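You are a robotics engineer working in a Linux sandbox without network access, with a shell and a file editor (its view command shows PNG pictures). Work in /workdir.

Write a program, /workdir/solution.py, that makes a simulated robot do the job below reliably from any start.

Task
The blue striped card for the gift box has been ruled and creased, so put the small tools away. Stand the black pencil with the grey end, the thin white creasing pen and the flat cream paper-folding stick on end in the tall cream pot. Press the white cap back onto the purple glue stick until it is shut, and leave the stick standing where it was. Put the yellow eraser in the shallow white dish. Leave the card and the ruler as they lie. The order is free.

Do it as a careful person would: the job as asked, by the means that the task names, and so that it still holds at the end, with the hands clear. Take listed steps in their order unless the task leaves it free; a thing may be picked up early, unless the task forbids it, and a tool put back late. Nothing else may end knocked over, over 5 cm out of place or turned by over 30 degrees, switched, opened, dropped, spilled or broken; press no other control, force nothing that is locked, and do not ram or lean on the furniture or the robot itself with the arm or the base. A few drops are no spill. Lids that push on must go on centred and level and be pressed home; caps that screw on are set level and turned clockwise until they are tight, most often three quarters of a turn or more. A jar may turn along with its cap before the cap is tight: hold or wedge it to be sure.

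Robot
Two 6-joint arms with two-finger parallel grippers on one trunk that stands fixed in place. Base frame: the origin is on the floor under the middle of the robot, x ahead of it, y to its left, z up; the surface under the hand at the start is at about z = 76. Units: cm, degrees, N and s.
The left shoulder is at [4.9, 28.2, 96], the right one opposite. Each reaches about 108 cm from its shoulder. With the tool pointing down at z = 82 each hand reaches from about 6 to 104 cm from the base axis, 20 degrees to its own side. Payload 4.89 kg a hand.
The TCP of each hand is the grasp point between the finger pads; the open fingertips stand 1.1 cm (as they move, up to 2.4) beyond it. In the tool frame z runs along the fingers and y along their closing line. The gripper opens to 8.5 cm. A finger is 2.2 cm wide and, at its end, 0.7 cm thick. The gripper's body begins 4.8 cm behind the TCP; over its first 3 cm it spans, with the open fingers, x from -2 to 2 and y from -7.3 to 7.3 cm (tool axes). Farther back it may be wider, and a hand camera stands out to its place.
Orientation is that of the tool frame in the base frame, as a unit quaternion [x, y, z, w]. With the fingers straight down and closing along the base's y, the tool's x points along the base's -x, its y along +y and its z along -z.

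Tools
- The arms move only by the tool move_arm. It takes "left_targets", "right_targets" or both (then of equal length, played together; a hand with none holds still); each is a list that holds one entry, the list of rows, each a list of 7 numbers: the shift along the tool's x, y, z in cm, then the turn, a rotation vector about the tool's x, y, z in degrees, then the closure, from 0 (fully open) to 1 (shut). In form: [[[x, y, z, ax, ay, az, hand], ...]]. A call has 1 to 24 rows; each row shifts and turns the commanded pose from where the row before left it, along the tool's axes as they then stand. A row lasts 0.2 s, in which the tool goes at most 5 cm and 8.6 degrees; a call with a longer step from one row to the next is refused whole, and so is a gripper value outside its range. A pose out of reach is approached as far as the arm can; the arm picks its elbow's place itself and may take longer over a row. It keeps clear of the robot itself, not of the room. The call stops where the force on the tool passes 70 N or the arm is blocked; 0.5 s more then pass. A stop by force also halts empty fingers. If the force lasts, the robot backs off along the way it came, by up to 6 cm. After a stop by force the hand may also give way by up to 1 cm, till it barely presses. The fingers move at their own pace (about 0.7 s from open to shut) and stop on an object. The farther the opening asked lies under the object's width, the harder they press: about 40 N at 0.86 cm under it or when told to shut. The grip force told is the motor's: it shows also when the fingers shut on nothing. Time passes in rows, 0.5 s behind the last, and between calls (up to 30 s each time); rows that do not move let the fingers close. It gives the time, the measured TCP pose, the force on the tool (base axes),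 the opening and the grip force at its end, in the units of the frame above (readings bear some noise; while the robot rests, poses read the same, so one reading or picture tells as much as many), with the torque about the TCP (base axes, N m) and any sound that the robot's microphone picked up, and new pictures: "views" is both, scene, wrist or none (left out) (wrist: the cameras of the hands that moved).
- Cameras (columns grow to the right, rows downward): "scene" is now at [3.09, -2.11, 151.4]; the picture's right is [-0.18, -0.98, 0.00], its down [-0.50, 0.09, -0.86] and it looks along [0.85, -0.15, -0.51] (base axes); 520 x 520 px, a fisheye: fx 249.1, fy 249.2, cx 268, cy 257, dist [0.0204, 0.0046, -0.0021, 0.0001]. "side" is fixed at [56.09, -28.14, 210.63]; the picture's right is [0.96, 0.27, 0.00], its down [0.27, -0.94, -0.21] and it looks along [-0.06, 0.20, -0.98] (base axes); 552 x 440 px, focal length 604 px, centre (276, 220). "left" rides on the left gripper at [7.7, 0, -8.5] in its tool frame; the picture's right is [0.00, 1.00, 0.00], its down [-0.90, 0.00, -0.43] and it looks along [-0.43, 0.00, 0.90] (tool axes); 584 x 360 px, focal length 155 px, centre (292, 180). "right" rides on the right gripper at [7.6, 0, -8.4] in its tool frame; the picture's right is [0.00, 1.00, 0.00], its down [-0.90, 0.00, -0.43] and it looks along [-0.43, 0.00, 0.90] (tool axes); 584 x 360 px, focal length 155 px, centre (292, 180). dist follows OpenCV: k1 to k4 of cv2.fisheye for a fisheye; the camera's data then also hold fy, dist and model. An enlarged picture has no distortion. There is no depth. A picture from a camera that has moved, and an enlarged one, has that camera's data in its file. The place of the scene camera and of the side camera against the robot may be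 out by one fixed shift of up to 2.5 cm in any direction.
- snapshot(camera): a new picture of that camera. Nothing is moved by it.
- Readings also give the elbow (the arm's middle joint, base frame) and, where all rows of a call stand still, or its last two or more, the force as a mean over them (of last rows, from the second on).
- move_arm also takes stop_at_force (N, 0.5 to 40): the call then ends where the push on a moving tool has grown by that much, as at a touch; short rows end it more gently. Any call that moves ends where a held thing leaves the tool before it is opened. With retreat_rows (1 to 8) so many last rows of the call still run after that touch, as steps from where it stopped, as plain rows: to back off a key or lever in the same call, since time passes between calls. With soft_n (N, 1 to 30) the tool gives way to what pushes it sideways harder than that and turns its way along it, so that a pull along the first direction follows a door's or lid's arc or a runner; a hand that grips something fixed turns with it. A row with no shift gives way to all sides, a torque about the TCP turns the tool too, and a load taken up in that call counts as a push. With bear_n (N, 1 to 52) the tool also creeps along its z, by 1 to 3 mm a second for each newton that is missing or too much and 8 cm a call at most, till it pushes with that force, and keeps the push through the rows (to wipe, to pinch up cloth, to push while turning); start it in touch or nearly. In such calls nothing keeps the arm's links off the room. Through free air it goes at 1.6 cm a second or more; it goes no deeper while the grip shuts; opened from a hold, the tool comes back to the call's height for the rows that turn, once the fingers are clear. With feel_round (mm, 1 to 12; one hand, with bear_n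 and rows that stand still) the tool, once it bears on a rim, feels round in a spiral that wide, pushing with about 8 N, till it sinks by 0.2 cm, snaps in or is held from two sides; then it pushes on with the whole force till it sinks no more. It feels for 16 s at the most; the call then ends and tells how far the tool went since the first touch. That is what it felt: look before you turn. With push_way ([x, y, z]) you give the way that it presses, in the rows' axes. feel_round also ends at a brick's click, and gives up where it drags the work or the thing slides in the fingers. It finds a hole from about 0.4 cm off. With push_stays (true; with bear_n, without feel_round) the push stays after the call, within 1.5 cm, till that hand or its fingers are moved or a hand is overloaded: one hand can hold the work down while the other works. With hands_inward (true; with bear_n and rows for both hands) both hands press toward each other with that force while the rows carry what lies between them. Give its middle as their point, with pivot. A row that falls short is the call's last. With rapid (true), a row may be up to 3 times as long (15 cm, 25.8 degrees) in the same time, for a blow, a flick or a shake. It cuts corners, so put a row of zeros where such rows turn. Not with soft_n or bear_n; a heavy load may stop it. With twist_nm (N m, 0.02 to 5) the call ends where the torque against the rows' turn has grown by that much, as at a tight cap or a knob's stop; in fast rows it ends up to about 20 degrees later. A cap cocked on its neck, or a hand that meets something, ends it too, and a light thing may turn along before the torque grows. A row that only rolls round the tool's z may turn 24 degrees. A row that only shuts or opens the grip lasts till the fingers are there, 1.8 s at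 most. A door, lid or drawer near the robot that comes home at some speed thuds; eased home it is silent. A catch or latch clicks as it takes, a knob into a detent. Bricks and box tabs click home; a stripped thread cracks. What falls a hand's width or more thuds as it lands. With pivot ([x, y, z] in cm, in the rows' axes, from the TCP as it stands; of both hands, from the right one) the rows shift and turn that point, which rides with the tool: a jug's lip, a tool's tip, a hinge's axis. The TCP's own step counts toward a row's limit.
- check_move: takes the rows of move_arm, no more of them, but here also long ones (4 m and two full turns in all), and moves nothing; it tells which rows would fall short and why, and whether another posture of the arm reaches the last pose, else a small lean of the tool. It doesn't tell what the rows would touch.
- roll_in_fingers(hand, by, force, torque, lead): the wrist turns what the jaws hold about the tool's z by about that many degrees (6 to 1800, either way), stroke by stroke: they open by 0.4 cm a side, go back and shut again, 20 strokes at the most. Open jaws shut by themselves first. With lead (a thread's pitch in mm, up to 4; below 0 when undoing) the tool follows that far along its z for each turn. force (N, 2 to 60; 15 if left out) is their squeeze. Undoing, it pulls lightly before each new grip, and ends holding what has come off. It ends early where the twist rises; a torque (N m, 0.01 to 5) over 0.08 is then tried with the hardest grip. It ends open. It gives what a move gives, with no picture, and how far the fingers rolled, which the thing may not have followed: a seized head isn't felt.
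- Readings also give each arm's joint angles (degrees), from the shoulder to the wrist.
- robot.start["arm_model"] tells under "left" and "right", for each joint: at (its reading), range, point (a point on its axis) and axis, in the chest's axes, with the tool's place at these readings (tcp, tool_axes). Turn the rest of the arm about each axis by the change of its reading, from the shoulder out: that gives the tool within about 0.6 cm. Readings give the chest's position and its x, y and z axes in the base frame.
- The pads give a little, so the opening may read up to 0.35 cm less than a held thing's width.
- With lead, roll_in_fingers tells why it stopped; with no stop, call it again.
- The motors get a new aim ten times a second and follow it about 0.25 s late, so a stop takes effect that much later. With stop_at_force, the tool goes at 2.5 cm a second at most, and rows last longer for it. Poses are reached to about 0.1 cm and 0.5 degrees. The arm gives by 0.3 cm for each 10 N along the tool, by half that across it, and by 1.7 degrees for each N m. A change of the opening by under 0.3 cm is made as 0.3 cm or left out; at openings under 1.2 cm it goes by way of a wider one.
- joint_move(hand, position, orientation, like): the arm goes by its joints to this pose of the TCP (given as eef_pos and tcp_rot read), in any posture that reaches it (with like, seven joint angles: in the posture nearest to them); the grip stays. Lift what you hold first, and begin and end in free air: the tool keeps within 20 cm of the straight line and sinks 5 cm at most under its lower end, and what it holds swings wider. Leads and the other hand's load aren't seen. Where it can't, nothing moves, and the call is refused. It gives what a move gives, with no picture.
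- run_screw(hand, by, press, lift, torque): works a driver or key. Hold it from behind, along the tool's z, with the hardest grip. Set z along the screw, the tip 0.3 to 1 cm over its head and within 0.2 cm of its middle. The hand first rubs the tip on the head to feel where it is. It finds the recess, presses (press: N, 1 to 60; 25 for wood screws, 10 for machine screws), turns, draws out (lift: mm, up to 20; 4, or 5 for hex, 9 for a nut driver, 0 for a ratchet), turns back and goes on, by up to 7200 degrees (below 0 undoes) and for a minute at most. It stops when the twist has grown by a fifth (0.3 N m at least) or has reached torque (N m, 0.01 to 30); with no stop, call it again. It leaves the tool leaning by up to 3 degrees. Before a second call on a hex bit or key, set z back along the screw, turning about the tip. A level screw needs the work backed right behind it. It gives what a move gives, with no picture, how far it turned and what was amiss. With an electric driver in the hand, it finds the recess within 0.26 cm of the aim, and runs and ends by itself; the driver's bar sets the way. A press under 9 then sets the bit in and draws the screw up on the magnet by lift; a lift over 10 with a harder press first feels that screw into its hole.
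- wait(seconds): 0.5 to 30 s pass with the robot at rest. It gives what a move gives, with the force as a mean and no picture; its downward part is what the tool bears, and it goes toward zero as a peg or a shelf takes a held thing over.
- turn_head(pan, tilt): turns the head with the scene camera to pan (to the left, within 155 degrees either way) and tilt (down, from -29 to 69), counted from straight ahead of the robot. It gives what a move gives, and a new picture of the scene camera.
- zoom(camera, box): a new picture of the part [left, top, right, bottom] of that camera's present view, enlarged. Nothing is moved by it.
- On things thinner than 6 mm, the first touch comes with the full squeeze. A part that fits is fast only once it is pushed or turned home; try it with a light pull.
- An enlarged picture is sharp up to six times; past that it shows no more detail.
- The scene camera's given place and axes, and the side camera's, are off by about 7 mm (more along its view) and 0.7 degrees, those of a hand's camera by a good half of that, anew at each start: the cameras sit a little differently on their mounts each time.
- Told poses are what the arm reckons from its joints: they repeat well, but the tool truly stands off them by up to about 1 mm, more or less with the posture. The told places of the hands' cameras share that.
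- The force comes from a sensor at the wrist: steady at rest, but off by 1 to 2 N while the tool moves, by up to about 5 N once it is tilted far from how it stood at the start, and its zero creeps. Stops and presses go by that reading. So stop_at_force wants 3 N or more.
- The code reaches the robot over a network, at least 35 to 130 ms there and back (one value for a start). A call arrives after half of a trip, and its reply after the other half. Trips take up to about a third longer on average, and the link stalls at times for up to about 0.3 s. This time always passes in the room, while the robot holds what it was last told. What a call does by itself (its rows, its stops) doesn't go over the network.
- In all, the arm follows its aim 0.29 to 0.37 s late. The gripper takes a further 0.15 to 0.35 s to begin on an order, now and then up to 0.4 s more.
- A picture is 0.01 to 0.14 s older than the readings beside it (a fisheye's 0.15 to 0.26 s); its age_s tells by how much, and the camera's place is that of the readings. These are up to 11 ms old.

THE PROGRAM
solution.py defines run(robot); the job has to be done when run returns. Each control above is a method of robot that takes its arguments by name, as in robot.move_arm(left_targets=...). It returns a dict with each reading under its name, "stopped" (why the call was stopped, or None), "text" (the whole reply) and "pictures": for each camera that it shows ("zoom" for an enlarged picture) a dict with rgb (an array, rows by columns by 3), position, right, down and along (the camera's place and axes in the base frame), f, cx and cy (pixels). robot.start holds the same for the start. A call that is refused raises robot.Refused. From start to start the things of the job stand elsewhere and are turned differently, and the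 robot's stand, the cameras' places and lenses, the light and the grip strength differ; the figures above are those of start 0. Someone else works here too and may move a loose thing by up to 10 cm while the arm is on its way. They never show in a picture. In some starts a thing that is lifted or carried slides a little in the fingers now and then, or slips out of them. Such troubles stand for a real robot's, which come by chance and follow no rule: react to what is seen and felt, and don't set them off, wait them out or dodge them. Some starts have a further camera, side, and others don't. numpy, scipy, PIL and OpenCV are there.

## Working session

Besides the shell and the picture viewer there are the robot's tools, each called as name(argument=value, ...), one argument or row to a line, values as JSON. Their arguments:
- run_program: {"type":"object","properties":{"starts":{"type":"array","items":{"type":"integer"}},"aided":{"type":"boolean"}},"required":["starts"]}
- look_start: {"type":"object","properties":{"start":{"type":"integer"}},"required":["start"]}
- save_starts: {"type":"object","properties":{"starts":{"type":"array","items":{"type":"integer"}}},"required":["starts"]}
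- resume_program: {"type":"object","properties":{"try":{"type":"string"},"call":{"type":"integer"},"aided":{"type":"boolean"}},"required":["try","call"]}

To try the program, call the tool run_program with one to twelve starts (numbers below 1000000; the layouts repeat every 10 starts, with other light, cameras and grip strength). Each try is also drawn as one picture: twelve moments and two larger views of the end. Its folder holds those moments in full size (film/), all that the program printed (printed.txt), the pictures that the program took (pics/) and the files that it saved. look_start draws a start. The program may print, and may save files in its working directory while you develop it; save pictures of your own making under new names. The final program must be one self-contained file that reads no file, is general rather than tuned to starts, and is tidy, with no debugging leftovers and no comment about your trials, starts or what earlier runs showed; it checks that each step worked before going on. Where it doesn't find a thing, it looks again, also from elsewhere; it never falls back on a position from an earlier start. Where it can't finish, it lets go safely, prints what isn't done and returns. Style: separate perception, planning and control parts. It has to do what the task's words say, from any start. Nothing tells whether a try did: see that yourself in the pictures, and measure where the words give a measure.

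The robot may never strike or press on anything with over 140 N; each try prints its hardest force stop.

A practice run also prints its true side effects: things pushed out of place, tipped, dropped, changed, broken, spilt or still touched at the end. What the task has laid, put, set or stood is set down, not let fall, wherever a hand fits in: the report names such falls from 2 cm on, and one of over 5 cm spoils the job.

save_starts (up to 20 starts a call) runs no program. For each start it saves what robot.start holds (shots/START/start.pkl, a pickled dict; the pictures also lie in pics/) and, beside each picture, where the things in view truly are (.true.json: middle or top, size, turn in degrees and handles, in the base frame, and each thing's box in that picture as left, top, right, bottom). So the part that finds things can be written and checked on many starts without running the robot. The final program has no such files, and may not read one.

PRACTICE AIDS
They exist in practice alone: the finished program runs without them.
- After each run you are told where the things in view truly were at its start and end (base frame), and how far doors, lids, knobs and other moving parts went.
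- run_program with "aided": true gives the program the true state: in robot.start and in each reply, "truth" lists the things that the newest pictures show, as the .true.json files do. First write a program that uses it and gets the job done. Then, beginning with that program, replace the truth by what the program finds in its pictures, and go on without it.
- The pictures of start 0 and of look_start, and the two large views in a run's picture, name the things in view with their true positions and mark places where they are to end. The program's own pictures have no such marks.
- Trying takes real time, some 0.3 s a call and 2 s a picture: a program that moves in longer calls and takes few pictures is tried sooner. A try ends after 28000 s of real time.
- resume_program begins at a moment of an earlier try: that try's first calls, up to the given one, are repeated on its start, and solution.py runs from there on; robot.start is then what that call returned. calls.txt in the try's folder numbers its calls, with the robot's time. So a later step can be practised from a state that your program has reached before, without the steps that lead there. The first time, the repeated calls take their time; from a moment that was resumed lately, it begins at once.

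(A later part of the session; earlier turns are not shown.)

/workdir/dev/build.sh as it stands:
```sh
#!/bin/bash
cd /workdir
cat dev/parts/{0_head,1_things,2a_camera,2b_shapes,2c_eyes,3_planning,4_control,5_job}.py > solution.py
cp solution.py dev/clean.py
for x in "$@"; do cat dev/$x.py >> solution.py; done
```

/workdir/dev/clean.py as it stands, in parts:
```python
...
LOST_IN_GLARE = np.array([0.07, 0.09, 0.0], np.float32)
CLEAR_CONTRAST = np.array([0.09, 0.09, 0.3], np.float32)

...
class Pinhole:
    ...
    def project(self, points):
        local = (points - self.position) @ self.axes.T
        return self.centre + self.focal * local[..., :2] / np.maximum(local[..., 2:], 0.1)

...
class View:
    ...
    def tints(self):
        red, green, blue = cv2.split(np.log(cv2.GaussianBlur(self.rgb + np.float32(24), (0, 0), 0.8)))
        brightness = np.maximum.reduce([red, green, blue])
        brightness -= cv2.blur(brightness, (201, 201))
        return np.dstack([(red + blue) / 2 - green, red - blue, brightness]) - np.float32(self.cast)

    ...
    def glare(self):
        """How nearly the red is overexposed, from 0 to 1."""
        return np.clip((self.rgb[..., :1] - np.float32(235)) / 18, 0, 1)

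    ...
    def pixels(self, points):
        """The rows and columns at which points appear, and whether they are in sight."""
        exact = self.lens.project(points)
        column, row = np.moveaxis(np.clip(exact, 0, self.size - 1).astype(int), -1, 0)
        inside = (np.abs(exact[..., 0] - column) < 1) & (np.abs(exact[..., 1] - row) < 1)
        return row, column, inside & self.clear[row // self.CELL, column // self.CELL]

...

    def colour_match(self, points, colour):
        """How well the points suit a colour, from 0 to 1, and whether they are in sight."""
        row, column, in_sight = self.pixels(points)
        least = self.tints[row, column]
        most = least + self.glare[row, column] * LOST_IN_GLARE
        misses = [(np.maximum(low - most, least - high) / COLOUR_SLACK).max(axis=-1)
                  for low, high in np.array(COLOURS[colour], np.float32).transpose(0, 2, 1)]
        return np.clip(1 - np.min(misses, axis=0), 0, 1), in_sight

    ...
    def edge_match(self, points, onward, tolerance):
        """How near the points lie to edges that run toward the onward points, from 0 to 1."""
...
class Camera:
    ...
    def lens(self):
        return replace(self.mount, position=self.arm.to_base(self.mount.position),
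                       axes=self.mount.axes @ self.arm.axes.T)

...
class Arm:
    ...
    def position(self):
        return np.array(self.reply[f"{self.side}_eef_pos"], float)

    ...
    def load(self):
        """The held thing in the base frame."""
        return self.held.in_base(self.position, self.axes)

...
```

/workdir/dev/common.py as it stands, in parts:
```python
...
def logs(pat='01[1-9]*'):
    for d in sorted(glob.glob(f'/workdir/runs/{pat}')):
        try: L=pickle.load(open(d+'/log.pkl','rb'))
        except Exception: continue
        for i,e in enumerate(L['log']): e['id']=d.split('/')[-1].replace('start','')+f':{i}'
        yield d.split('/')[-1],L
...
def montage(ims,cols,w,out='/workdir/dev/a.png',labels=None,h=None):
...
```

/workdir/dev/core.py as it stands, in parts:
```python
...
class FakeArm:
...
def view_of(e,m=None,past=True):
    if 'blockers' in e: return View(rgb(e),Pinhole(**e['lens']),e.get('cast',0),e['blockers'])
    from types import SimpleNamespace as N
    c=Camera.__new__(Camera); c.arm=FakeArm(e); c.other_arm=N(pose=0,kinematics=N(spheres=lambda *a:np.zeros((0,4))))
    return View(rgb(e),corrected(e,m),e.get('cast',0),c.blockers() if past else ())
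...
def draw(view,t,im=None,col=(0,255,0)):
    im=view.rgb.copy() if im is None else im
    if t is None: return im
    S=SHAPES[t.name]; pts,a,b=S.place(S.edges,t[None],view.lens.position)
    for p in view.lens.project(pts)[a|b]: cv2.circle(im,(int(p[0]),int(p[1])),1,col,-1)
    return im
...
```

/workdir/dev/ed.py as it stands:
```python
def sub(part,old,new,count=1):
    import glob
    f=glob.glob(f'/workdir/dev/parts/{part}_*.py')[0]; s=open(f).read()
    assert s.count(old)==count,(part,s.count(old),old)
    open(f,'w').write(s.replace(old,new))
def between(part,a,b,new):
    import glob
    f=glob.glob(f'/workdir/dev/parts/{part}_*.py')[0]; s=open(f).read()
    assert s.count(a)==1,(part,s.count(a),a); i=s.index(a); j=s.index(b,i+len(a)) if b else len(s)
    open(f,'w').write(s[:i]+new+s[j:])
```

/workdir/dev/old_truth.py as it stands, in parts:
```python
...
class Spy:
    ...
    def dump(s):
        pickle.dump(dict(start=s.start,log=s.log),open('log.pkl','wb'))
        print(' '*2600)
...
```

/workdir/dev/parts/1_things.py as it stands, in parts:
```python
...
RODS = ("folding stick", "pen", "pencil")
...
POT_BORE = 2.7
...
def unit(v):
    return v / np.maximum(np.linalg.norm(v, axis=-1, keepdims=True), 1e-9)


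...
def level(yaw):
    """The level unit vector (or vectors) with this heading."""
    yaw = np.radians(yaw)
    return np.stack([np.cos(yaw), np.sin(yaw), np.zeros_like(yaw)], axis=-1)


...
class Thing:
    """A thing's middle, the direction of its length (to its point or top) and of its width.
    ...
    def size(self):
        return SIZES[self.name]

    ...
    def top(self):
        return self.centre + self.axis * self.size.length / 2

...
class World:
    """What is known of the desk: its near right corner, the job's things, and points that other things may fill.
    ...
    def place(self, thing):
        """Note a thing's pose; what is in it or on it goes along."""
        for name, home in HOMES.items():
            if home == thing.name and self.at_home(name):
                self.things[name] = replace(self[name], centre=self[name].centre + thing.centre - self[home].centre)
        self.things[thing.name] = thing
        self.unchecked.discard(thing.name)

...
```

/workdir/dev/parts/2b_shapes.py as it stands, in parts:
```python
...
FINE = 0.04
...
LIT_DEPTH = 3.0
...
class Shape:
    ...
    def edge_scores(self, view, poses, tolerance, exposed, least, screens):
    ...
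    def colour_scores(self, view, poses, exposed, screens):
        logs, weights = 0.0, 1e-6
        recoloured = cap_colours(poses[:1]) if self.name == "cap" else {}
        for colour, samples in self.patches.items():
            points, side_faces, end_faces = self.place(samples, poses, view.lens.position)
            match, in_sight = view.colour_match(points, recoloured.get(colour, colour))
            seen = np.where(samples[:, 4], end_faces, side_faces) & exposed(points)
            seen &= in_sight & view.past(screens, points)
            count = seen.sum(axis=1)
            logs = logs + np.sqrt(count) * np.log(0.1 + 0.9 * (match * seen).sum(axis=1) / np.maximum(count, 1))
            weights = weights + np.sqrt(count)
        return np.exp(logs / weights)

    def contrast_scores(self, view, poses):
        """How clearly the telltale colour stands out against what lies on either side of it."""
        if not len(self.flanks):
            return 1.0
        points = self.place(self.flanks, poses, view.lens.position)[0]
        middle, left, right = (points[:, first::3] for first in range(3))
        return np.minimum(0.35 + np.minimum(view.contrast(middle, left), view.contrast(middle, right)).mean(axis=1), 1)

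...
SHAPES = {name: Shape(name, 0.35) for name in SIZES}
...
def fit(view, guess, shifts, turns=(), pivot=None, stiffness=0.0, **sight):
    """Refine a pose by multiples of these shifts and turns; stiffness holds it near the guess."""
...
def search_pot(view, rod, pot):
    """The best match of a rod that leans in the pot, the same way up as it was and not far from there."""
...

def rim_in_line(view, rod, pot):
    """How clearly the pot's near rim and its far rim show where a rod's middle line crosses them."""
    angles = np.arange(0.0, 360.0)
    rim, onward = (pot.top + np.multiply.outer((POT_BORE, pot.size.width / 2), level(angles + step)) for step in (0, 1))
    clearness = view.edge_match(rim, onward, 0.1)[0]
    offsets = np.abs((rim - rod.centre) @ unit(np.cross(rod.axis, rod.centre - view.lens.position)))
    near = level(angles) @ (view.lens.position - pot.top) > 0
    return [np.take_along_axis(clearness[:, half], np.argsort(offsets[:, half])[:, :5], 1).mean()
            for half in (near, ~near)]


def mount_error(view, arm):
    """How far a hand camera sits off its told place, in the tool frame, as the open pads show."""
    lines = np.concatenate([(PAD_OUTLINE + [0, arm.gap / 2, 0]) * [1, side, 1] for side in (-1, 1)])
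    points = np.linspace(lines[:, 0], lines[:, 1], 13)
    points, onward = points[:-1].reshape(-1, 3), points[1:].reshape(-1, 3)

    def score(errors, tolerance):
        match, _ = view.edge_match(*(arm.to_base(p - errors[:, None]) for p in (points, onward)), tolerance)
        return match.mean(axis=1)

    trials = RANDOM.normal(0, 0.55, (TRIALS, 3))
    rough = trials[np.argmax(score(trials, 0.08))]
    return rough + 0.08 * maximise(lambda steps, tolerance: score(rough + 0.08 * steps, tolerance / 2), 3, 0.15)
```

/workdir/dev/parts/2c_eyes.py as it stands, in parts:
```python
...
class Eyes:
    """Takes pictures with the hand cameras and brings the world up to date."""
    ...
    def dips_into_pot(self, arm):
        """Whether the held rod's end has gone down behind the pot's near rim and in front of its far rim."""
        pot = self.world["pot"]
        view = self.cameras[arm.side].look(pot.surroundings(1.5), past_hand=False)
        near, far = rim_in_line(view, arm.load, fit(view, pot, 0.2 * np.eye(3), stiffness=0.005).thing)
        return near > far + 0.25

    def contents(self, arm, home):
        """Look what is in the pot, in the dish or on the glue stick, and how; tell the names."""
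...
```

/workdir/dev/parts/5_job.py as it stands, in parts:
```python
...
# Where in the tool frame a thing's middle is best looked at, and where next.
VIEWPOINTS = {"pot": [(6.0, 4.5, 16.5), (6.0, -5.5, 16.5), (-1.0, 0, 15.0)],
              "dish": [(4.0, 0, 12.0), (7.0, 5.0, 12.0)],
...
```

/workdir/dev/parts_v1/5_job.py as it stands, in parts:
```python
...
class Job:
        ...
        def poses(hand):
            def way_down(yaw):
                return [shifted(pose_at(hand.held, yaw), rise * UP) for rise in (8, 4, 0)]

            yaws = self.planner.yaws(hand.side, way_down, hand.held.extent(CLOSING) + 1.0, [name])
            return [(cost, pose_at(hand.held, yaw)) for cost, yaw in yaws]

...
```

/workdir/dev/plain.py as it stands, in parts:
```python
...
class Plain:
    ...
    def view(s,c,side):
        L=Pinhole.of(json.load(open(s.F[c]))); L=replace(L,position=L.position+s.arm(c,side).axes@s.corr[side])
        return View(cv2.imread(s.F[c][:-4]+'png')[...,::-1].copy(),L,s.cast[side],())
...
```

run_program(
  starts=[400,401,402,403,2505,2707],
  aided=true,
)

```text
start 400: the program ran to its end; ended at 495 s after 312 calls; force stops 0; side effects: none; picture: runs/029_start400/film.png
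truly, at the start (base frame, cm): graphite pencil middle [72.1, 27.5, 76.4], turned -134.0 degrees; brush pot middle [47.7, 2.2, 80.5], turned -115.0 degrees; creasing pen middle [81.0, -9.4, 76.5], turned -104.0 degrees; paper burnisher middle [70.7, -11.5, 76.3], turned 72.0 degrees; glue stick middle [40.9, -3.5, 79.7], turned 127.0 degrees; eraser middle [66.6, 2.6, 76.5], turned -148.0 degrees; bead dish middle [51.9, -30.7, 77.9], turned 5.0 degrees; glue stick cap middle [48.0, 10.0, 77.2], turned -90.0 degrees; gift tag middle [67.0, -26.0, 76.0], its own corners [[62.3, -23.4, 76.0], [62.8, -29.4, 76.0], [71.7, -28.6, 76.0], [71.2, -22.6, 76.0]], 100% lying open; gift tag middle [66.5, -35.5, 76.0], its own corners [[62.4, -32.0, 76.0], [61.7, -37.9, 76.0], [70.6, -39.0, 76.0], [71.3, -33.1, 76.0]], 100% lying open; striped card middle [77.5, 20.4, 76.0], its own corners [[62.5, 31.4, 76.0], [62.3, 10.0, 76.0], [92.0, 9.6, 76.0], [92.2, 31.1, 76.0]], 100% lying open; bonbon charm middle [70.4, 39.0, 76.3], turned -117.0 degrees; star stamp middle [79.0, -38.0, 79.0], turned -98.0 degrees; wooden star middle [82.4, -28.0, 76.2], turned -90.0 degrees; ink pad lid middle [67.4, -48.0, 77.7], turned to -0.0 degrees (shut 0.0, open 150.0); ink pad middle [67.5, -48.0, 76.7], turned -90.0 degrees
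truly, at the end (base frame, cm): graphite pencil middle [46.6, 1.0, 83.4], turned -101.0 degrees; brush pot middle [47.7, 2.2, 80.5], turned -115.0 degrees; creasing pen middle [47.4, 0.2, 83.1], turned 31.0 degrees; paper burnisher middle [46.7, 2.3, 83.1], turned -170.0 degrees; glue stick middle [40.9, -3.5, 79.7], turned 127.0 degrees; eraser middle [52.0, -31.0, 77.2], turned -150.0 degrees; bead dish middle [51.9, -30.7, 77.9], turned 5.0 degrees
truly, parts that move: ink pad lid turns from 0 (shut) to 150 (open) degrees: -0 at the start, -0 to -0 on the way, -0 at the end

start 401: the program ran to its end; ended at 382 s after 234 calls; force stops 0; side effects: none; picture: runs/029_start401/film.png
truly, at the start (base frame, cm): graphite pencil middle [89.7, 9.3, 76.4], turned -60.0 degrees; brush pot middle [50.3, -13.2, 80.5], turned -79.0 degrees; creasing pen middle [75.2, -10.0, 76.5], turned 127.0 degrees; paper burnisher middle [77.6, -24.3, 76.3], turned 95.0 degrees; glue stick middle [43.4, -2.5, 79.7], turned -59.0 degrees; eraser middle [71.6, -28.5, 76.5], turned -144.0 degrees; bead dish middle [55.9, -41.8, 77.9], turned -54.0 degrees; gift tag middle [66.5, -45.5, 76.0], its own corners [[62.4, -42.0, 76.0], [61.7, -47.9, 76.0], [70.6, -49.0, 76.0], [71.3, -43.1, 76.0]], 100% lying open; gift tag middle [67.0, -36.0, 76.0], its own corners [[62.3, -33.4, 76.0], [62.8, -39.4, 76.0], [71.7, -38.6, 76.0], [71.2, -32.6, 76.0]], 100% lying open; glue stick cap middle [48.0, 0.0, 77.2], turned -90.0 degrees; ink pad lid middle [67.4, -58.0, 77.7], turned to -0.0 degrees (shut 0.0, open 150.0); ink pad middle [67.5, -58.0, 76.7], turned -90.0 degrees; star stamp middle [79.0, -48.0, 79.0], turned -98.0 degrees
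truly, at the end (base frame, cm): graphite pencil middle [52.0, -11.9, 83.7], turned 158.0 degrees; brush pot middle [50.3, -13.2, 80.5], turned -79.0 degrees; creasing pen middle [52.1, -12.8, 83.0], turned 150.0 degrees; paper burnisher middle [51.2, -13.9, 82.9], turned -29.0 degrees; glue stick middle [43.4, -2.5, 79.7], turned -59.0 degrees; eraser middle [55.6, -42.0, 77.2], turned -150.0 degrees; bead dish middle [55.9, -41.8, 77.9], turned -54.0 degrees
truly, parts that move: ink pad lid turns from 0 (shut) to 150 (open) degrees: -0 at the start, -0 to -0 on the way, -0 at the end

start 402: the program ran to its end; ended at 375 s after 230 calls; force stops 0; side effects: none; picture: runs/029_start402/film.png
truly, at the start (base frame, cm): graphite pencil middle [69.1, 11.5, 76.4], turned -179.0 degrees; brush pot middle [44.4, 3.3, 80.5], turned 15.0 degrees; creasing pen middle [66.5, -18.2, 76.5], turned 0.0 degrees; paper burnisher middle [75.0, -25.8, 76.3], turned -153.0 degrees; glue stick middle [66.1, 16.1, 79.7], turned -162.0 degrees; eraser middle [78.3, -5.8, 76.5], turned -88.0 degrees; bead dish middle [62.3, -38.1, 77.9], turned 15.0 degrees; glue stick cap middle [53.0, 0.0, 77.2], turned -90.0 degrees; gift tag middle [72.0, -36.0, 76.0], its own corners [[67.2, -33.4, 76.0], [67.8, -39.4, 76.0], [76.7, -38.6, 76.0], [76.2, -32.6, 76.0]], 100% lying open; gift tag middle [71.5, -45.5, 76.0], its own corners [[67.4, -42.0, 76.0], [66.7, -47.9, 76.0], [75.6, -49.0, 76.0], [76.3, -43.1, 76.0]], 100% lying open; bonbon charm middle [75.4, 29.0, 76.3], turned -117.0 degrees
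truly, at the end (base frame, cm): graphite pencil middle [46.1, 2.6, 83.4], turned -163.0 degrees; brush pot middle [44.4, 3.3, 80.5], turned 15.0 degrees; creasing pen middle [45.1, 3.4, 82.4], turned -166.0 degrees; paper burnisher middle [45.4, 4.4, 83.4], turned 173.0 degrees; glue stick middle [66.1, 16.1, 79.7], turned -162.0 degrees; eraser middle [62.3, -38.1, 77.2], turned -89.0 degrees; bead dish middle [62.3, -38.1, 77.9], turned 15.0 degrees
truly, parts that move: ink pad lid turns from 0 (shut) to 150 (open) degrees: -0 at the start, -0 to -0 on the way, -0 at the end

start 403: the program ran to its end; ended at 403 s after 252 calls; force stops 0; side effects: none; picture: runs/029_start403/film.png
truly, at the start (base frame, cm): graphite pencil middle [76.5, 29.2, 76.4], turned 158.0 degrees; brush pot middle [50.1, -4.9, 80.5], turned -156.0 degrees; creasing pen middle [64.8, -13.9, 76.5], turned -45.0 degrees; paper burnisher middle [70.3, 6.3, 76.3], turned 11.0 degrees; glue stick middle [55.5, 21.1, 79.7], turned -47.0 degrees; eraser middle [88.9, -8.7, 76.5], turned 43.0 degrees; bead dish middle [53.1, -36.3, 77.9], turned 126.0 degrees; bonbon charm middle [70.4, 39.0, 76.3], turned -117.0 degrees; striped card middle [77.5, 20.5, 76.0], its own corners [[62.5, 31.4, 76.0], [62.3, 10.0, 76.0], [92.0, 9.6, 76.0], [92.2, 31.1, 76.0]], 100% lying open; glue stick cap middle [48.0, 10.0, 77.2], turned -90.0 degrees; gift tag middle [67.0, -26.0, 76.0], its own corners [[62.3, -23.4, 76.0], [62.8, -29.4, 76.0], [71.7, -28.6, 76.0], [71.2, -22.6, 76.0]], 100% lying open; red paper middle [71.0, 60.0, 76.0], its own corners [[63.0, 67.0, 76.0], [64.0, 52.0, 76.0], [79.0, 53.0, 76.0], [78.0, 68.0, 76.0]], 100% lying open; gift tag middle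 [66.5, -35.5, 76.0], its own corners [[62.4, -32.0, 76.0], [61.7, -37.9, 76.0], [70.6, -39.0, 76.0], [71.3, -33.1, 76.0]], 100% lying open
truly, at the end (base frame, cm): graphite pencil middle [51.2, -6.0, 83.2], turned 174.0 degrees; brush pot middle [50.1, -4.9, 80.5], turned -156.0 degrees; creasing pen middle [51.6, -3.9, 83.2], turned 96.0 degrees; paper burnisher middle [50.1, -5.8, 83.0], turned 108.0 degrees; glue stick middle [55.5, 21.1, 79.7], turned -47.0 degrees; eraser middle [52.9, -36.0, 77.2], turned 45.0 degrees; bead dish middle [53.1, -36.3, 77.9], turned 126.0 degrees
truly, parts that move: ink pad lid turns from 0 (shut) to 150 (open) degrees: -0 at the start, -0 to -0 on the way, -0 at the end

start 2505: the program ran to its end; ended at 313 s after 198 calls; force stops 0; side effects: none; picture: runs/029_start2505/film.png
truly, at the start (base frame, cm): graphite pencil middle [74.1, 15.9, 76.4], turned 157.0 degrees; brush pot middle [66.2, -24.9, 80.5], turned 78.0 degrees; creasing pen middle [75.2, -36.2, 76.5], turned -80.0 degrees; paper burnisher middle [75.7, -11.2, 76.3], turned -159.0 degrees; glue stick middle [61.1, -2.5, 79.7], turned -138.0 degrees; eraser middle [65.9, -9.5, 76.5], turned 75.0 degrees; bead dish middle [41.7, -13.1, 77.9], turned -38.0 degrees; gift tag middle [66.5, -45.5, 76.0], its own corners [[62.4, -42.0, 76.0], [61.7, -47.9, 76.0], [70.6, -49.0, 76.0], [71.3, -43.1, 76.0]], 100% lying open; gift tag middle [67.0, -36.0, 76.0], its own corners [[62.3, -33.4, 76.0], [62.8, -39.4, 76.0], [71.7, -38.6, 76.0], [71.2, -32.6, 76.0]], 100% lying open; ink pad lid middle [67.4, -58.0, 77.7], turned to -0.0 degrees (shut 0.0, open 150.0); ink pad middle [67.5, -58.0, 76.7], turned -90.0 degrees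; star stamp middle [79.0, -48.0, 79.0], turned -98.0 degrees; striped card middle [77.5, 10.5, 76.0], its own corners [[62.5, 21.4, 76.0], [62.3, 0.0, 76.0], [92.0, -0.4, 76.0], [92.2, 21.1, 76.0]], 100% lying open; glue stick cap middle [48.0, 0.0, 77.2], turned -90.0 degrees; bonbon charm middle [70.4, 29.0, 76.3], turned -117.0 degrees; wooden star middle [82.4, -38.0, 76.2], turned -90.0 degrees
truly, at the end (base frame, cm): graphite pencil middle [68.1, -23.8, 83.8], turned 149.0 degrees; brush pot middle [66.2, -24.9, 80.5], turned 78.0 degrees; creasing pen middle [66.9, -26.4, 83.0], turned -24.0 degrees; paper burnisher middle [67.4, -25.0, 82.9], turned 156.0 degrees; glue stick middle [61.1, -2.5, 79.7], turned -138.0 degrees; eraser middle [41.6, -13.0, 77.2], turned 75.0 degrees; bead dish middle [41.7, -13.1, 77.9], turned -37.0 degrees
truly, parts that move: ink pad lid turns from 0 (shut) to 150 (open) degrees: -0 at the start, -0 to -0 on the way, -0 at the end

start 2707: the program ran to its end; ended at 377 s after 227 calls; force stops 0; side effects: none; picture: runs/029_start2707/film.png
truly, at the start (base frame, cm): graphite pencil middle [81.7, 7.0, 76.4], turned -158.0 degrees; brush pot middle [40.9, -2.7, 80.5], turned -136.0 degrees; creasing pen middle [54.9, -6.6, 76.5], turned -69.0 degrees; paper burnisher middle [57.1, -22.7, 76.3], turned -160.0 degrees; glue stick middle [41.2, 34.7, 79.7], turned 105.0 degrees; eraser middle [77.1, -21.3, 76.5], turned 97.0 degrees; bead dish middle [42.4, -26.1, 77.9], turned 172.0 degrees; gift tag middle [62.0, -31.0, 76.0], its own corners [[57.2, -28.4, 76.0], [57.8, -34.4, 76.0], [66.7, -33.6, 76.0], [66.2, -27.6, 76.0]], 100% lying open; gift tag middle [61.5, -40.5, 76.0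], its own corners [[57.4, -37.0, 76.0], [56.7, -42.9, 76.0], [65.6, -44.0, 76.0], [66.3, -38.1, 76.0]], 100% lying open; wooden star middle [77.4, -33.0, 76.2], turned -90.0 degrees; star stamp middle [74.0, -43.0, 79.0], turned -98.0 degrees; bonbon charm middle [65.4, 34.0, 76.3], turned -117.0 degrees; glue stick cap middle [43.0, 5.0, 77.2], turned -90.0 degrees; ink pad lid middle [62.4, -53.0, 77.7], turned to -0.0 degrees (shut 0.0, open 150.0); ink pad middle [62.5, -53.0, 76.7], turned -90.0 degrees
truly, at the end (base frame, cm): graphite pencil middle [42.2, -4.1, 83.6], turned -3.0 degrees; brush pot middle [40.9, -2.7, 80.5], turned -136.0 degrees; creasing pen middle [41.6, -2.9, 82.4], turned 170.0 degrees; paper burnisher middle [40.6, -0.7, 83.5], turned -66.0 degrees; glue stick middle [41.2, 34.7, 79.7], turned 105.0 degrees; eraser middle [42.3, -25.9, 77.2], turned 90.0 degrees; bead dish middle [42.4, -26.1, 77.9], turned 172.0 degrees
truly, parts that move: ink pad lid turns from 0 (shut) to 150 (open) degrees: -0 at the start, -0 to -0 on the way, -0 at the end; spare drawer slides from 0 (shut) to 90 (open) mm: 0 at the start, 0 to 0 on the way, 0 at the end
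```

```bash
cd /workdir/dev; ./build.sh; export OMP_NUM_THREADS=1 OPENBLAS_NUM_THREADS=1; grep -h "Setback\|CRASH\|Giving\|Not done" ../runs/029*/printed.txt | cut -c1-150; cat > t_mouth.py <<'E'
from plain import *
R=defaultdict(list); ims=[]
for run,L in logs(sys.argv[1]):
    for e in L['log']:
        if e['tag'][0]=='dips_into_pot':
            v=view_of(e); a=FakeArm(e); pot=Thing(**e['world']['pot']); m=fit(v,pot,0.2*np.eye(3),stiffness=0.005)
            n,f=rim_in_line(v,a.load,m.thing); lab=e.get('label','in'); R[lab].append(f"{a.held.name[:4]} {n:.2f}/{f:.2f}")
            c=v.lens.project(m.thing.top).astype(int); im=np.pad(draw(v,m.thing),((200,200),(200,200),(0,0)))[c[1]+70:c[1]+330,c[0]+50:c[0]+350]
            ims.append(((n-f-0.25)*(1 if lab=='in' else -1),im,f"{e['id'][4:]} {lab} {n:.2f} {f:.2f} {m.score:.2f}"))
for k,r in R.items(): print(k,r)
ims.sort(key=lambda x:x[0]); montage([i[1] for i in ims[:15]],5,256,labels=[i[2] for i in ims[:15]])
E
python t_mouth.py '029*'
```

```text
Not done: the cap is not home on the glue stick.
Setback with the eraser: the right arm stopped: stopped in row 4 (right hand): the held thing left the tool; the commanded pose is now the measured on
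Not done: the cap is not home on the glue stick.
Setback with the pencil: the pencil does not go down into the pot.
Not done: the cap is not home on the glue stick.
Setback with the folding stick: the left arm stopped: stopped in row 4 (left hand): the held thing left the tool; the commanded pose is now the measur
Not done: the cap is not home on the glue stick.
Setback with the eraser: the right arm stopped: stopped in row 13 (right hand): the held thing left the tool; the commanded pose is now the measured o
Not done: the cap is not home on the glue stick.
Setback with the pencil: the pencil does not go down into the pot.
Not done: the cap is not home on the glue stick.
behind ['fold 0.46/0.89', 'fold 0.01/0.93', 'pen 0.03/0.91', 'pen 0.02/0.83', 'penc 0.19/0.82', 'penc 0.05/0.86', 'fold 0.03/0.82', 'fold 0.04/0.73', 'pen 0.05/0.84', 'pen 0.08/0.90', 'penc 0.04/0.84', 'penc 0.01/0.76']
before ['fold 0.01/0.01', 'pen 0.03/0.02', 'penc 0.06/0.38', 'pen 0.03/0.02', 'penc 0.06/0.53', 'fold 0.01/0.01', 'penc 0.11/0.23', 'fold 0.01/0.01', 'pen 0.04/0.02', 'fold 0.01/0.01', 'pen 0.03/0.65', 'penc 0.08/0.06', 'pen 0.04/0.02', 'penc 0.06/0.09', 'fold 0.01/0.00', 'penc 0.06/0.11', 'fold 0.01/0.00', 'pen 0.04/0.02']
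in ['fold 0.28/0.01', 'pen 0.77/0.04', 'penc 0.71/0.03', 'pen 0.69/0.04', 'penc 0.70/0.03', 'fold 0.75/0.01', 'penc 0.13/0.11', 'penc 0.05/0.08', 'penc 0.02/0.05', 'penc 0.03/0.06', 'penc 0.06/0.05', 'penc 0.02/0.06', 'penc 0.23/0.06', 'penc 0.26/0.05', 'penc 0.35/0.12', 'penc 0.63/0.08', 'fold 0.75/0.01', 'pen 0.73/0.03', 'fold 0.41/0.01', 'pen 0.70/0.03', 'penc 0.75/0.07', 'pen 0.63/0.04', 'penc 0.64/0.05', 'fold 0.86/0.01', 'penc 0.02/0.05', 'penc 0.02/0.06', 'penc 0.02/0.05', 'penc 0.01/0.05', 'penc 0.05/0.05', 'penc 0.00/0.06', 'fold 0.80/0.01', 'pen 0.89/0.03']
```

View /workdir/dev/a.png

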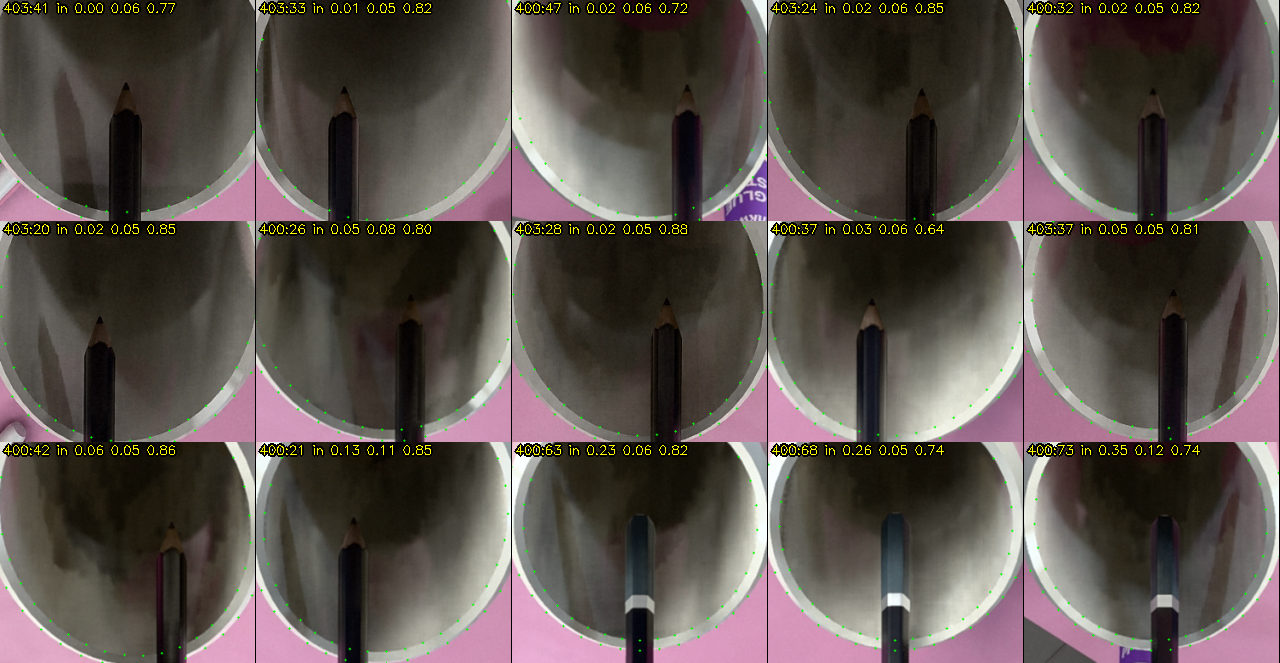

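```bash
cd /workdir/dev; export OMP_NUM_THREADS=1 OPENBLAS_NUM_THREADS=1; python - <<'E'
from ed import *
between('2b','def rim_in_line(','def mount_error(','''def rim_cover(view, rod, pot):
    """How clearly the pot's near rim and its far rim are covered where a rod's middle line crosses them."""
    angles = np.arange(0.0, 360.0)
    rim, onward = (pot.top + np.multiply.outer((POT_BORE, pot.size.width / 2), level(angles + step)) for step in (0, 1))
    match, in_sight = view.edge_match(rim, onward, 0.1)
    cover = (1 - match) * in_sight
    offsets = np.abs((rim - rod.centre) @ unit(np.cross(rod.axis, rod.centre - view.lens.position)))
    near = level(angles) @ (view.lens.position - pot.top) > 0
    return [np.take_along_axis(cover[:, half], np.argsort(offsets[:, half])[:, :5], 1).mean() for half in (near, ~near)]


''')
sub('2c','rim_in_line(','rim_cover(')
sub('2c','return near > far + 0.25','return near < 0.78 and far > 0.5')
s=open('t_mouth.py').read().replace('rim_in_line','rim_cover').replace('(n-f-0.25)','min(0.78-n,f-0.5)').replace('[c[1]+70:c[1]+330,c[0]+50:c[0]+350]','[200:-200,200:-200]'); open('t_mouth.py','w').write(s)
E
./build.sh; python t_mouth.py '029*'; for r in ../runs/029*; do echo $r; grep -n "inspect\|search_pot\|contents\|put_in_dish" $r/printed.txt | awk '/put_in_dish/{exit} {print}' | tail -15 | sed -E 's/^[0-9]+: *//; s/\[[^]]*\] \[[^]]*\] err/err/; s/ +/ /g' | grep -v inspect | cut -d' ' -f3-  | sed 's/search_pot -> //; s/([0-9.]*s)//' | awk '/contents/{print ""; next} {printf "%s", $0}' ; grep "contents.*dish" $r/printed.txt | tail -2 | cut -c1-70 | tr '\n' ' '; echo; done; grep -h "fit_held_rod" ../runs/029*/printed.txt | sed -E 's/.*-> ([0-9.]+) <([a-z]+).* err(\(stale\))? \[(.*)\].*/\1 \2 \4/' | awk '{e=sqrt($3*$3+$4*$4+$5*$5); n++; if(e>0.4||$1<0.4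)print} END{print n}'
```

```text
behind ['fold 0.00/0.11', 'fold 0.00/0.07', 'pen 0.00/0.09', 'pen 0.00/0.17', 'penc 0.00/0.18', 'penc 0.00/0.14', 'fold 0.00/0.18', 'fold 0.00/0.27', 'pen 0.00/0.16', 'pen 0.00/0.10', 'penc 0.00/0.16', 'penc 0.00/0.24']
before ['fold 0.99/0.99', 'pen 0.97/0.98', 'penc 0.94/0.62', 'pen 0.97/0.98', 'penc 0.94/0.47', 'fold 0.99/0.99', 'penc 0.89/0.77', 'fold 0.99/0.99', 'pen 0.96/0.98', 'fold 0.99/0.99', 'pen 0.97/0.35', 'penc 0.92/0.94', 'pen 0.96/0.98', 'penc 0.94/0.91', 'fold 0.99/1.00', 'penc 0.94/0.89', 'fold 0.99/1.00', 'pen 0.96/0.98']
in ['fold 0.30/0.99', 'pen 0.23/0.96', 'penc 0.29/0.97', 'pen 0.31/0.96', 'penc 0.30/0.97', 'fold 0.25/0.99', 'penc 0.44/0.89', 'penc 0.09/0.92', 'penc 0.00/0.95', 'penc 0.00/0.94', 'penc 0.00/0.95', 'penc 0.00/0.94', 'penc 0.33/0.94', 'penc 0.29/0.95', 'penc 0.31/0.88', 'penc 0.33/0.92', 'fold 0.25/0.99', 'pen 0.27/0.97', 'fold 0.30/0.99', 'pen 0.30/0.97', 'penc 0.25/0.93', 'pen 0.37/0.96', 'penc 0.36/0.95', 'fold 0.14/0.99', 'penc 0.00/0.95', 'penc 0.00/0.94', 'penc 0.00/0.95', 'penc 0.00/0.95', 'penc 0.47/0.95', 'penc 0.00/0.94', 'fold 0.20/0.99', 'pen 0.11/0.97']
../runs/029_start2505
0.33 <folding stick err [0.31 0.1 0.02]> 0.29 <pen err [-0.33 0.1 -0.28]> 0.27 <pencil err [0.11 0.04 0.08]> 
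0.42 <folding stick err [-2.35 -1.33 0.55] BIGERR> 0.39 <pen err [-0.15 -0.22 -0.17]> 0.34 <pencil err [-0.03 0.06 0.08]> 
0.53 <folding stick err [-3.18 -1.81 0.69] BIGERR> 0.36 <pen err [-0.22 0.08 -0.28]> 0.22 <pencil err [-0.44 0.03 -0.04]> 
 191  299.6   contents right dish -> ['eraser'] (0.3s)  194  303.3   contents right dish -> ['eraser'] (0.3s) 
../runs/029_start2707
0.80 <folding stick err [-0.07 0.26 0.09]> 0.57 <pen err [0.37 0.26 0.19]> 0.67 <pencil err [ 0.01 0.15 -0.03]> 
0.66 <folding stick err [ 0.54 -1.64 -0.61] BIGERR> 0.67 <pen err [0.33 0.06 0.21]> 0.59 <pencil err [ 0.44 -0.22 0.17]> 
0.82 <folding stick err [0.3 0.06 0.04]> 0.61 <pen err [0.08 0.17 0.05]> 0.67 <pencil err [0.16 0.03 0.12]> 
 221  365.7   contents right dish -> ['eraser'] (0.3s)  224  369.5   contents right dish -> ['eraser'] (0.3s) 
../runs/029_start400
0.70 <folding stick err [-0.08 -0.02 -0.29]> 0.40 <pen err [ 0.11 -0.26 0.07]> 0.54 <pencil err [-0.09 -0.17 -0.19]> 
0.79 <folding stick err [-0.22 -0.14 -0.39]> 0.81 <pen err [-0.33 -0.29 0.14]> 0.27 <pencil err [-0.24 -0.25 0.1 ]> 
0.71 <folding stick err [-0.25 -0.19 -0.31]> 0.74 <pen err [-0.01 -0.39 0.11]> 0.51 <pencil err [-0.14 -1.18 0.66]> 
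 305  480.6   contents left dish -> ['eraser'] (0.3s)  308  484.7   contents left dish -> ['eraser'] (0.3s) 
../runs/029_start401
0.71 <folding stick err [ 0.3 0.16 -0.08]> 0.54 <pen err [0.18 0.36 0.08]> 0.50 <pencil err [0.11 0.05 0.11]> 
0.61 <folding stick err [-0.06 -0.05 -0.13]> 0.70 <pen err [ 0.12 -0.23 0.18]> 0.57 <pencil err [-0.02 0.01 0.1 ]> 
0.62 <folding stick err [-0.16 -0. -0.17]> 0.61 <pen err [ 0.46 -0.3 0.25]> 0.64 <pencil err [ 0.21 -0.21 0.4 ]> 
 227  368.2   contents right dish -> ['eraser'] (0.3s)  230  371.8   contents right dish -> ['eraser'] (0.3s) 
../runs/029_start402
0.82 <folding stick err [ 0.96 -0.29 0.19]> 0.61 <pen err [1.52 0.57 0.84] BIGERR> 0.47 <pencil err [-0.14 0.32 0.06]> 
0.56 <folding stick err [-0.24 0.26 0. ]> 0.04 <pen err [0.9 0.13 0.81]> 0.15 <pencil err [-1.41 -0.14 0.34]> 
0.67 <folding stick err [ 0.44 -0.13 0.04]> 0.27 <pen err [ 1.13 -0.46 0.83]> 0.24 <pencil err [-0.35 0.12 -0.16]> 
 222  360.5   contents right dish -> ['eraser'] (0.3s)  226  365.4   contents right dish -> ['eraser'] (0.2s) 
../runs/029_start403
0.72 <folding stick err [-0.15 0.03 -0.04]> 0.37 <pen err [-0.23 0.07 0.04]> 0.42 <pencil err [0.15 0.06 0.08]> 
0.76 <folding stick err [-0.21 -0.11 -0.19]> 0.42 <pen err [-0.47 0.37 0.01]> 0.56 <pencil err [ 0.13 -0.23 0.18]> 
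0.68 <folding stick err [-0.04 -0.04 -0.11]> 0.49 <pen err [-0.05 -0.07 0.01]> 0.48 <pencil err [ 1.12 -0.23 0.89]> 
 245  390.0   contents right dish -> ['eraser'] (0.3s)  248  393.7   contents right dish -> ['eraser'] (0.2s) 
0.72 pencil -0.23 -0.09  0.48
0.25 pencil -0.02  0.11 -0.17
0.52 folding -0.31  0.2   0.41
52
```

```bash
cd /workdir/dev; export OMP_NUM_THREADS=1 OPENBLAS_NUM_THREADS=1; python - <<'E'
from ed import *
sub('2c','near < 0.78','near < 0.7')
E
./build.sh; cat > t_in.py <<'E'
from plain import *
def ex_of(view,pot):
    def exposed(points):
        to_eye, depth = view.lens.position - points, pot.top[2] - points[..., 2:]
        at_rim = points + to_eye * depth / np.maximum(to_eye[..., 2:], 0.1) - pot.top
        return depth[..., 0] < LIT_DEPTH * (np.linalg.norm(at_rim, axis=-1) < POT_BORE)
    return exposed
def pp(v,t,ex):
    S=SHAPES[t.name]
    return np.array([S.edge_scores(v,t[None],FINE,ex,0.6,())[0],S.colour_scores(v,t[None],ex,())[0],np.ravel(S.contrast_scores(v,t[None]))[0],min(1,np.linalg.norm(np.cross(t.axis,unit(v.lens.position-t.centre)))/.33)])
ims=[];lab=[]
for run,L in logs('029*'):
    if run[-3:] not in('505','402','403'): continue
    for e in [e for e in L['log'] if e['tag'][:2]==('contents','pot')][-3:]:
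        v=view_of(e); pot=Thing(**e['world']['pot']); im=v.rgb.copy(); s=e['id']
        for n in RODS:
            m=search_pot(v,Thing(**e['world'][n]),pot); s+=f" {n[:4]} {m.score:.2f} {pp(v,m.thing,ex_of(v,pot))}"
        print(s); c=v.lens.project(pot.top).astype(int); ims.append(np.pad(im,((200,200),(200,200),(0,0)))[c[1]+70:c[1]+330,c[0]+70:c[0]+330]); lab.append(e['id'])
montage(ims,5,256,labels=lab)
E
python t_in.py
```

```text
029_2505:65 fold 0.33 [0.62 0.53 1.   1.  ] pen 0.29 [0.7  0.42 1.   1.  ] penc 0.25 [0.73 0.34 1.   1.  ]
029_2505:67 fold 0.41 [0.62 0.67 1.   1.  ] pen 0.39 [0.76 0.51 1.   1.  ] penc 0.34 [0.73 0.47 1.   1.  ]
029_2505:69 fold 0.49 [0.62 0.88 1.   0.9 ] pen 0.39 [0.8  0.49 1.   1.  ] penc 0.24 [0.69 0.34 1.   1.  ]
029_402:62 fold 0.83 [0.83 1.   1.   1.  ] pen 0.61 [0.72 0.85 1.   1.  ] penc 0.45 [0.59 0.78 1.   1.  ]
029_402:64 fold 0.46 [0.62 1.   1.   0.74] pen 0.03 [0.09 0.32 1.   1.  ] penc 0.07 [0.33 0.2  1.   1.  ]
029_402:66 fold 0.64 [0.74 0.87 1.   1.  ] pen 0.28 [0.58 0.48 1.   1.  ] penc 0.24 [0.62 0.39 1.   1.  ]
029_403:86 fold 0.71 [0.72 0.99 1.   1.  ] pen 0.41 [0.7  0.63 1.   0.93] penc 0.63 [0.72 0.87 1.   1.  ]
029_403:88 fold 0.78 [0.79 0.99 1.   1.  ] pen 0.42 [0.64 0.66 1.   1.  ] penc 0.63 [0.72 0.87 1.   1.  ]
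029_403:90 fold 0.71 [0.73 0.97 1.   1.  ] pen 0.43 [0.58 0.75 1.   1.  ] penc 0.48 [0.6  0.79 1.   1.  ]
```

View /workdir/dev/a.png

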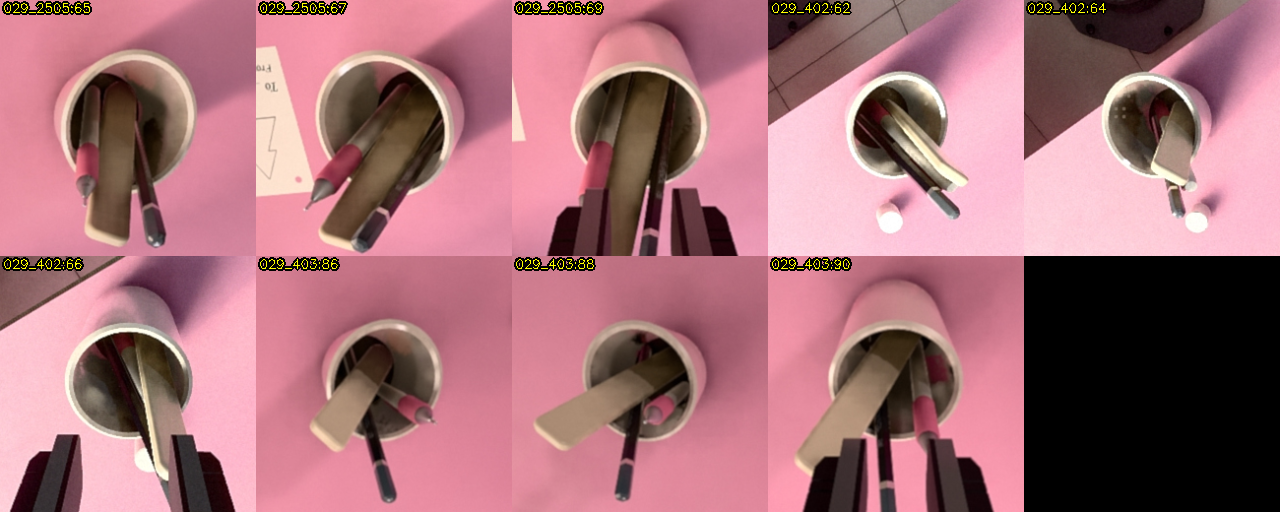

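```bash
cd /workdir/dev; export OMP_NUM_THREADS=1 OPENBLAS_NUM_THREADS=1; cat > t_in2.py <<'E'
from plain import *
from multiprocessing import Pool
exec(open('t_in.py').read().split('ims=[]')[0].split('\n',1)[1])
E=[]
for run,L in logs('0[12]*'):
    for e in L['log']:
        if 'blockers' in e and e['tag'][:2]==('contents','pot') and not e['held'] and 'pot' in e['fresh']: E.append(e)
pickle.dump(E,open('inpot.pkl','wb'))
def one(e):
    v=view_of(e); pot=Thing(**e['world']['pot']); out=[]; above=v.lens.position[2]>97
    for n in RODS:
        if n in e['world'] and n in e['fresh'] and e['truth'][n]['centre'][2]>81:
            t=search_pot(v,Thing(**e['world'][n]),pot).thing; ex=ex_of(v,pot)
            if np.linalg.norm(t.centre-e['truth'][n]['centre'])<0.7 and pp(v,t,ex)[0]>0.6:
                S=SHAPES[n]
                for col,s in S.patches.items():
                    p,sf,ef=S.place(s,t[None],v.lens.position); k=(np.where(s[:,4],ef,sf)&ex(p))[0]; r,c,ok=v.pixels(p[0][k])
                    if ok.sum()>2: out.append(((n,col,above),(*np.median(v.tints[r,c][ok],0),v.colour_match(p[0][k],col)[0][ok].mean())))
    return out
R=defaultdict(list)
for o in Pool(2).map(one,E):
    for k,x in o: R[k].append(x)
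print(len(E))
for k,r in sorted(R.items()): r=np.array(r); print(k[0][:4],k[1],'above' if k[2] else 'side',len(r),*[np.percentile(r[:,j],(3,50,97)) for j in range(4)])
E
time python t_in2.py
```

```text
364
fold cream side 125 [-0.05 -0.02  0.03] [0.15 0.22 0.31] [-0.41 -0.04  0.4 ] [0.68 0.99 1.  ]
fold cream above 132 [-0.05 -0.02  0.01] [0.18 0.22 0.31] [-0.3  -0.03  0.29] [0.72 0.93 1.  ]
pen rose side 24 [0.34 0.42 0.61] [0.3  0.39 0.51] [-0.25 -0.07  0.47] [0.8 1.  1. ]
pen rose above 17 [0.3  0.42 0.46] [0.31 0.41 0.48] [-0.26  0.08  0.31] [0.8 1.  1. ]
pen white side 64 [-0.01  0.01  0.04] [0.03 0.07 0.19] [-0.59 -0.03  0.32] [0.47 1.   1.  ]
pen white above 67 [-0.01  0.01  0.03] [0.03 0.1  0.25] [-0.61 -0.02  0.27] [0.15 0.91 1.  ]
penc black side 44 [0.02 0.06 0.15] [-0.13  0.05  0.3 ] [-1.4  -1.16 -0.4 ] [0.54 0.96 1.  ]
penc black above 23 [-0.01  0.07  0.17] [0.07 0.22 0.41] [-1.25 -1.08 -0.8 ] [0.16 0.78 1.  ]
penc grey side 29 [-0.01  0.02  0.06] [-0.19 -0.03  0.08] [-0.88 -0.47  0.04] [0.67 0.99 1.  ]
penc grey above 12 [0.   0.06 0.14] [-0.13 -0.01  0.16] [-0.98 -0.71 -0.14] [0.41 0.8  1.  ]
penc mirrored white side 13 [0.03 0.05 0.06] [0.13 0.21 0.25] [-0.22  0.    0.44] [0.82 0.98 1.  ]
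penc mirrored white above 10 [0.05 0.06 0.12] [0.15 0.25 0.3 ] [-0.74 -0.3   0.03] [0.49 0.7  0.83]
real	3m54.852s
user	7m27.819s
sys	0m1.782s
```

```bash
cd /workdir/dev; export OMP_NUM_THREADS=1 OPENBLAS_NUM_THREADS=1; python - <<'E'
from ed import *
sub('2a','CLEAR_CONTRAST = ','GAINED_IN_SHADE = np.array([0.0, 0.1, 0.0], np.float32)\nCLEAR_CONTRAST = ')
sub('2a','def colour_match(self, points, colour):','def colour_match(self, points, colour, shaded=False):')
sub('2a','''        least = self.tints[row, column]
        most = least + self.glare[row, column] * LOST_IN_GLARE
''','''        tints = self.tints[row, column]
        least = tints - (tints[..., 2:] < 0) * GAINED_IN_SHADE if shaded else tints
        most = tints + self.glare[row, column] * LOST_IN_GLARE
''')
sub('2b','''if self.name == "cap" else {}
''','''if self.name == "cap" else {}
        on_end = self.name in RODS and np.all(np.abs(poses.axis[:1, 2]) > 0.7)
''')
sub('2b','recoloured.get(colour, colour))','recoloured.get(colour, colour), shaded=on_end)')
sub('5','(-1.0, 0, 15.0)','(2.0, 0, 16.5)')
E
./build.sh; cat > t_in3.py <<'E'
from plain import *
import core
from multiprocessing import Pool
from types import SimpleNamespace as N
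E=[e for e in pickle.load(open('inpot.pkl','rb')) if e['lens']['position'][2]>97 and e['id'][:3]>='018' and any(e['truth'][n]['centre'][2]>81 for n in RODS)]
def one(e):
    out=[]
    for g in(0,0.1):
        core.GAINED_IN_SHADE[1]=g
        v=view_of(e); inside=[n for n in RODS if e['truth'][n]['centre'][2]>81]
        w=World(things={n:Thing(**t) for n,t in e['world'].items() if n not in RODS or n in inside})
        seen=Eyes.contents(N(world=w,rivals={},cameras={e['side']:N(look=lambda *a:v)}),FakeArm(e),'pot')
        out+=[(g,n,n in inside,n in seen,e['id']) for n in RODS]
    return out
R=sum(Pool(2).map(one,E,1),[])
print(len(E),sorted(Counter(r[:4] for r in R).items())); print([r for r in R if r[3] and not r[2]])
E
time timeout 570 python t_in3.py
```

```text
99 [((0, 'folding stick', False, False), 7), ((0, 'folding stick', True, False), 1), ((0, 'folding stick', True, True), 91), ((0, 'pen', False, False), 37), ((0, 'pen', True, False), 12), ((0, 'pen', True, True), 50), ((0, 'pencil', False, False), 64), ((0, 'pencil', True, False), 11), ((0, 'pencil', True, True), 24), ((0.1, 'folding stick', False, False), 7), ((0.1, 'folding stick', True, True), 92), ((0.1, 'pen', False, False), 37), ((0.1, 'pen', True, False), 5), ((0.1, 'pen', True, True), 57), ((0.1, 'pencil', False, False), 64), ((0.1, 'pencil', True, False), 6), ((0.1, 'pencil', True, True), 29)]
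[]
real	5m29.181s
user	10m50.999s
sys	0m0.617s
```

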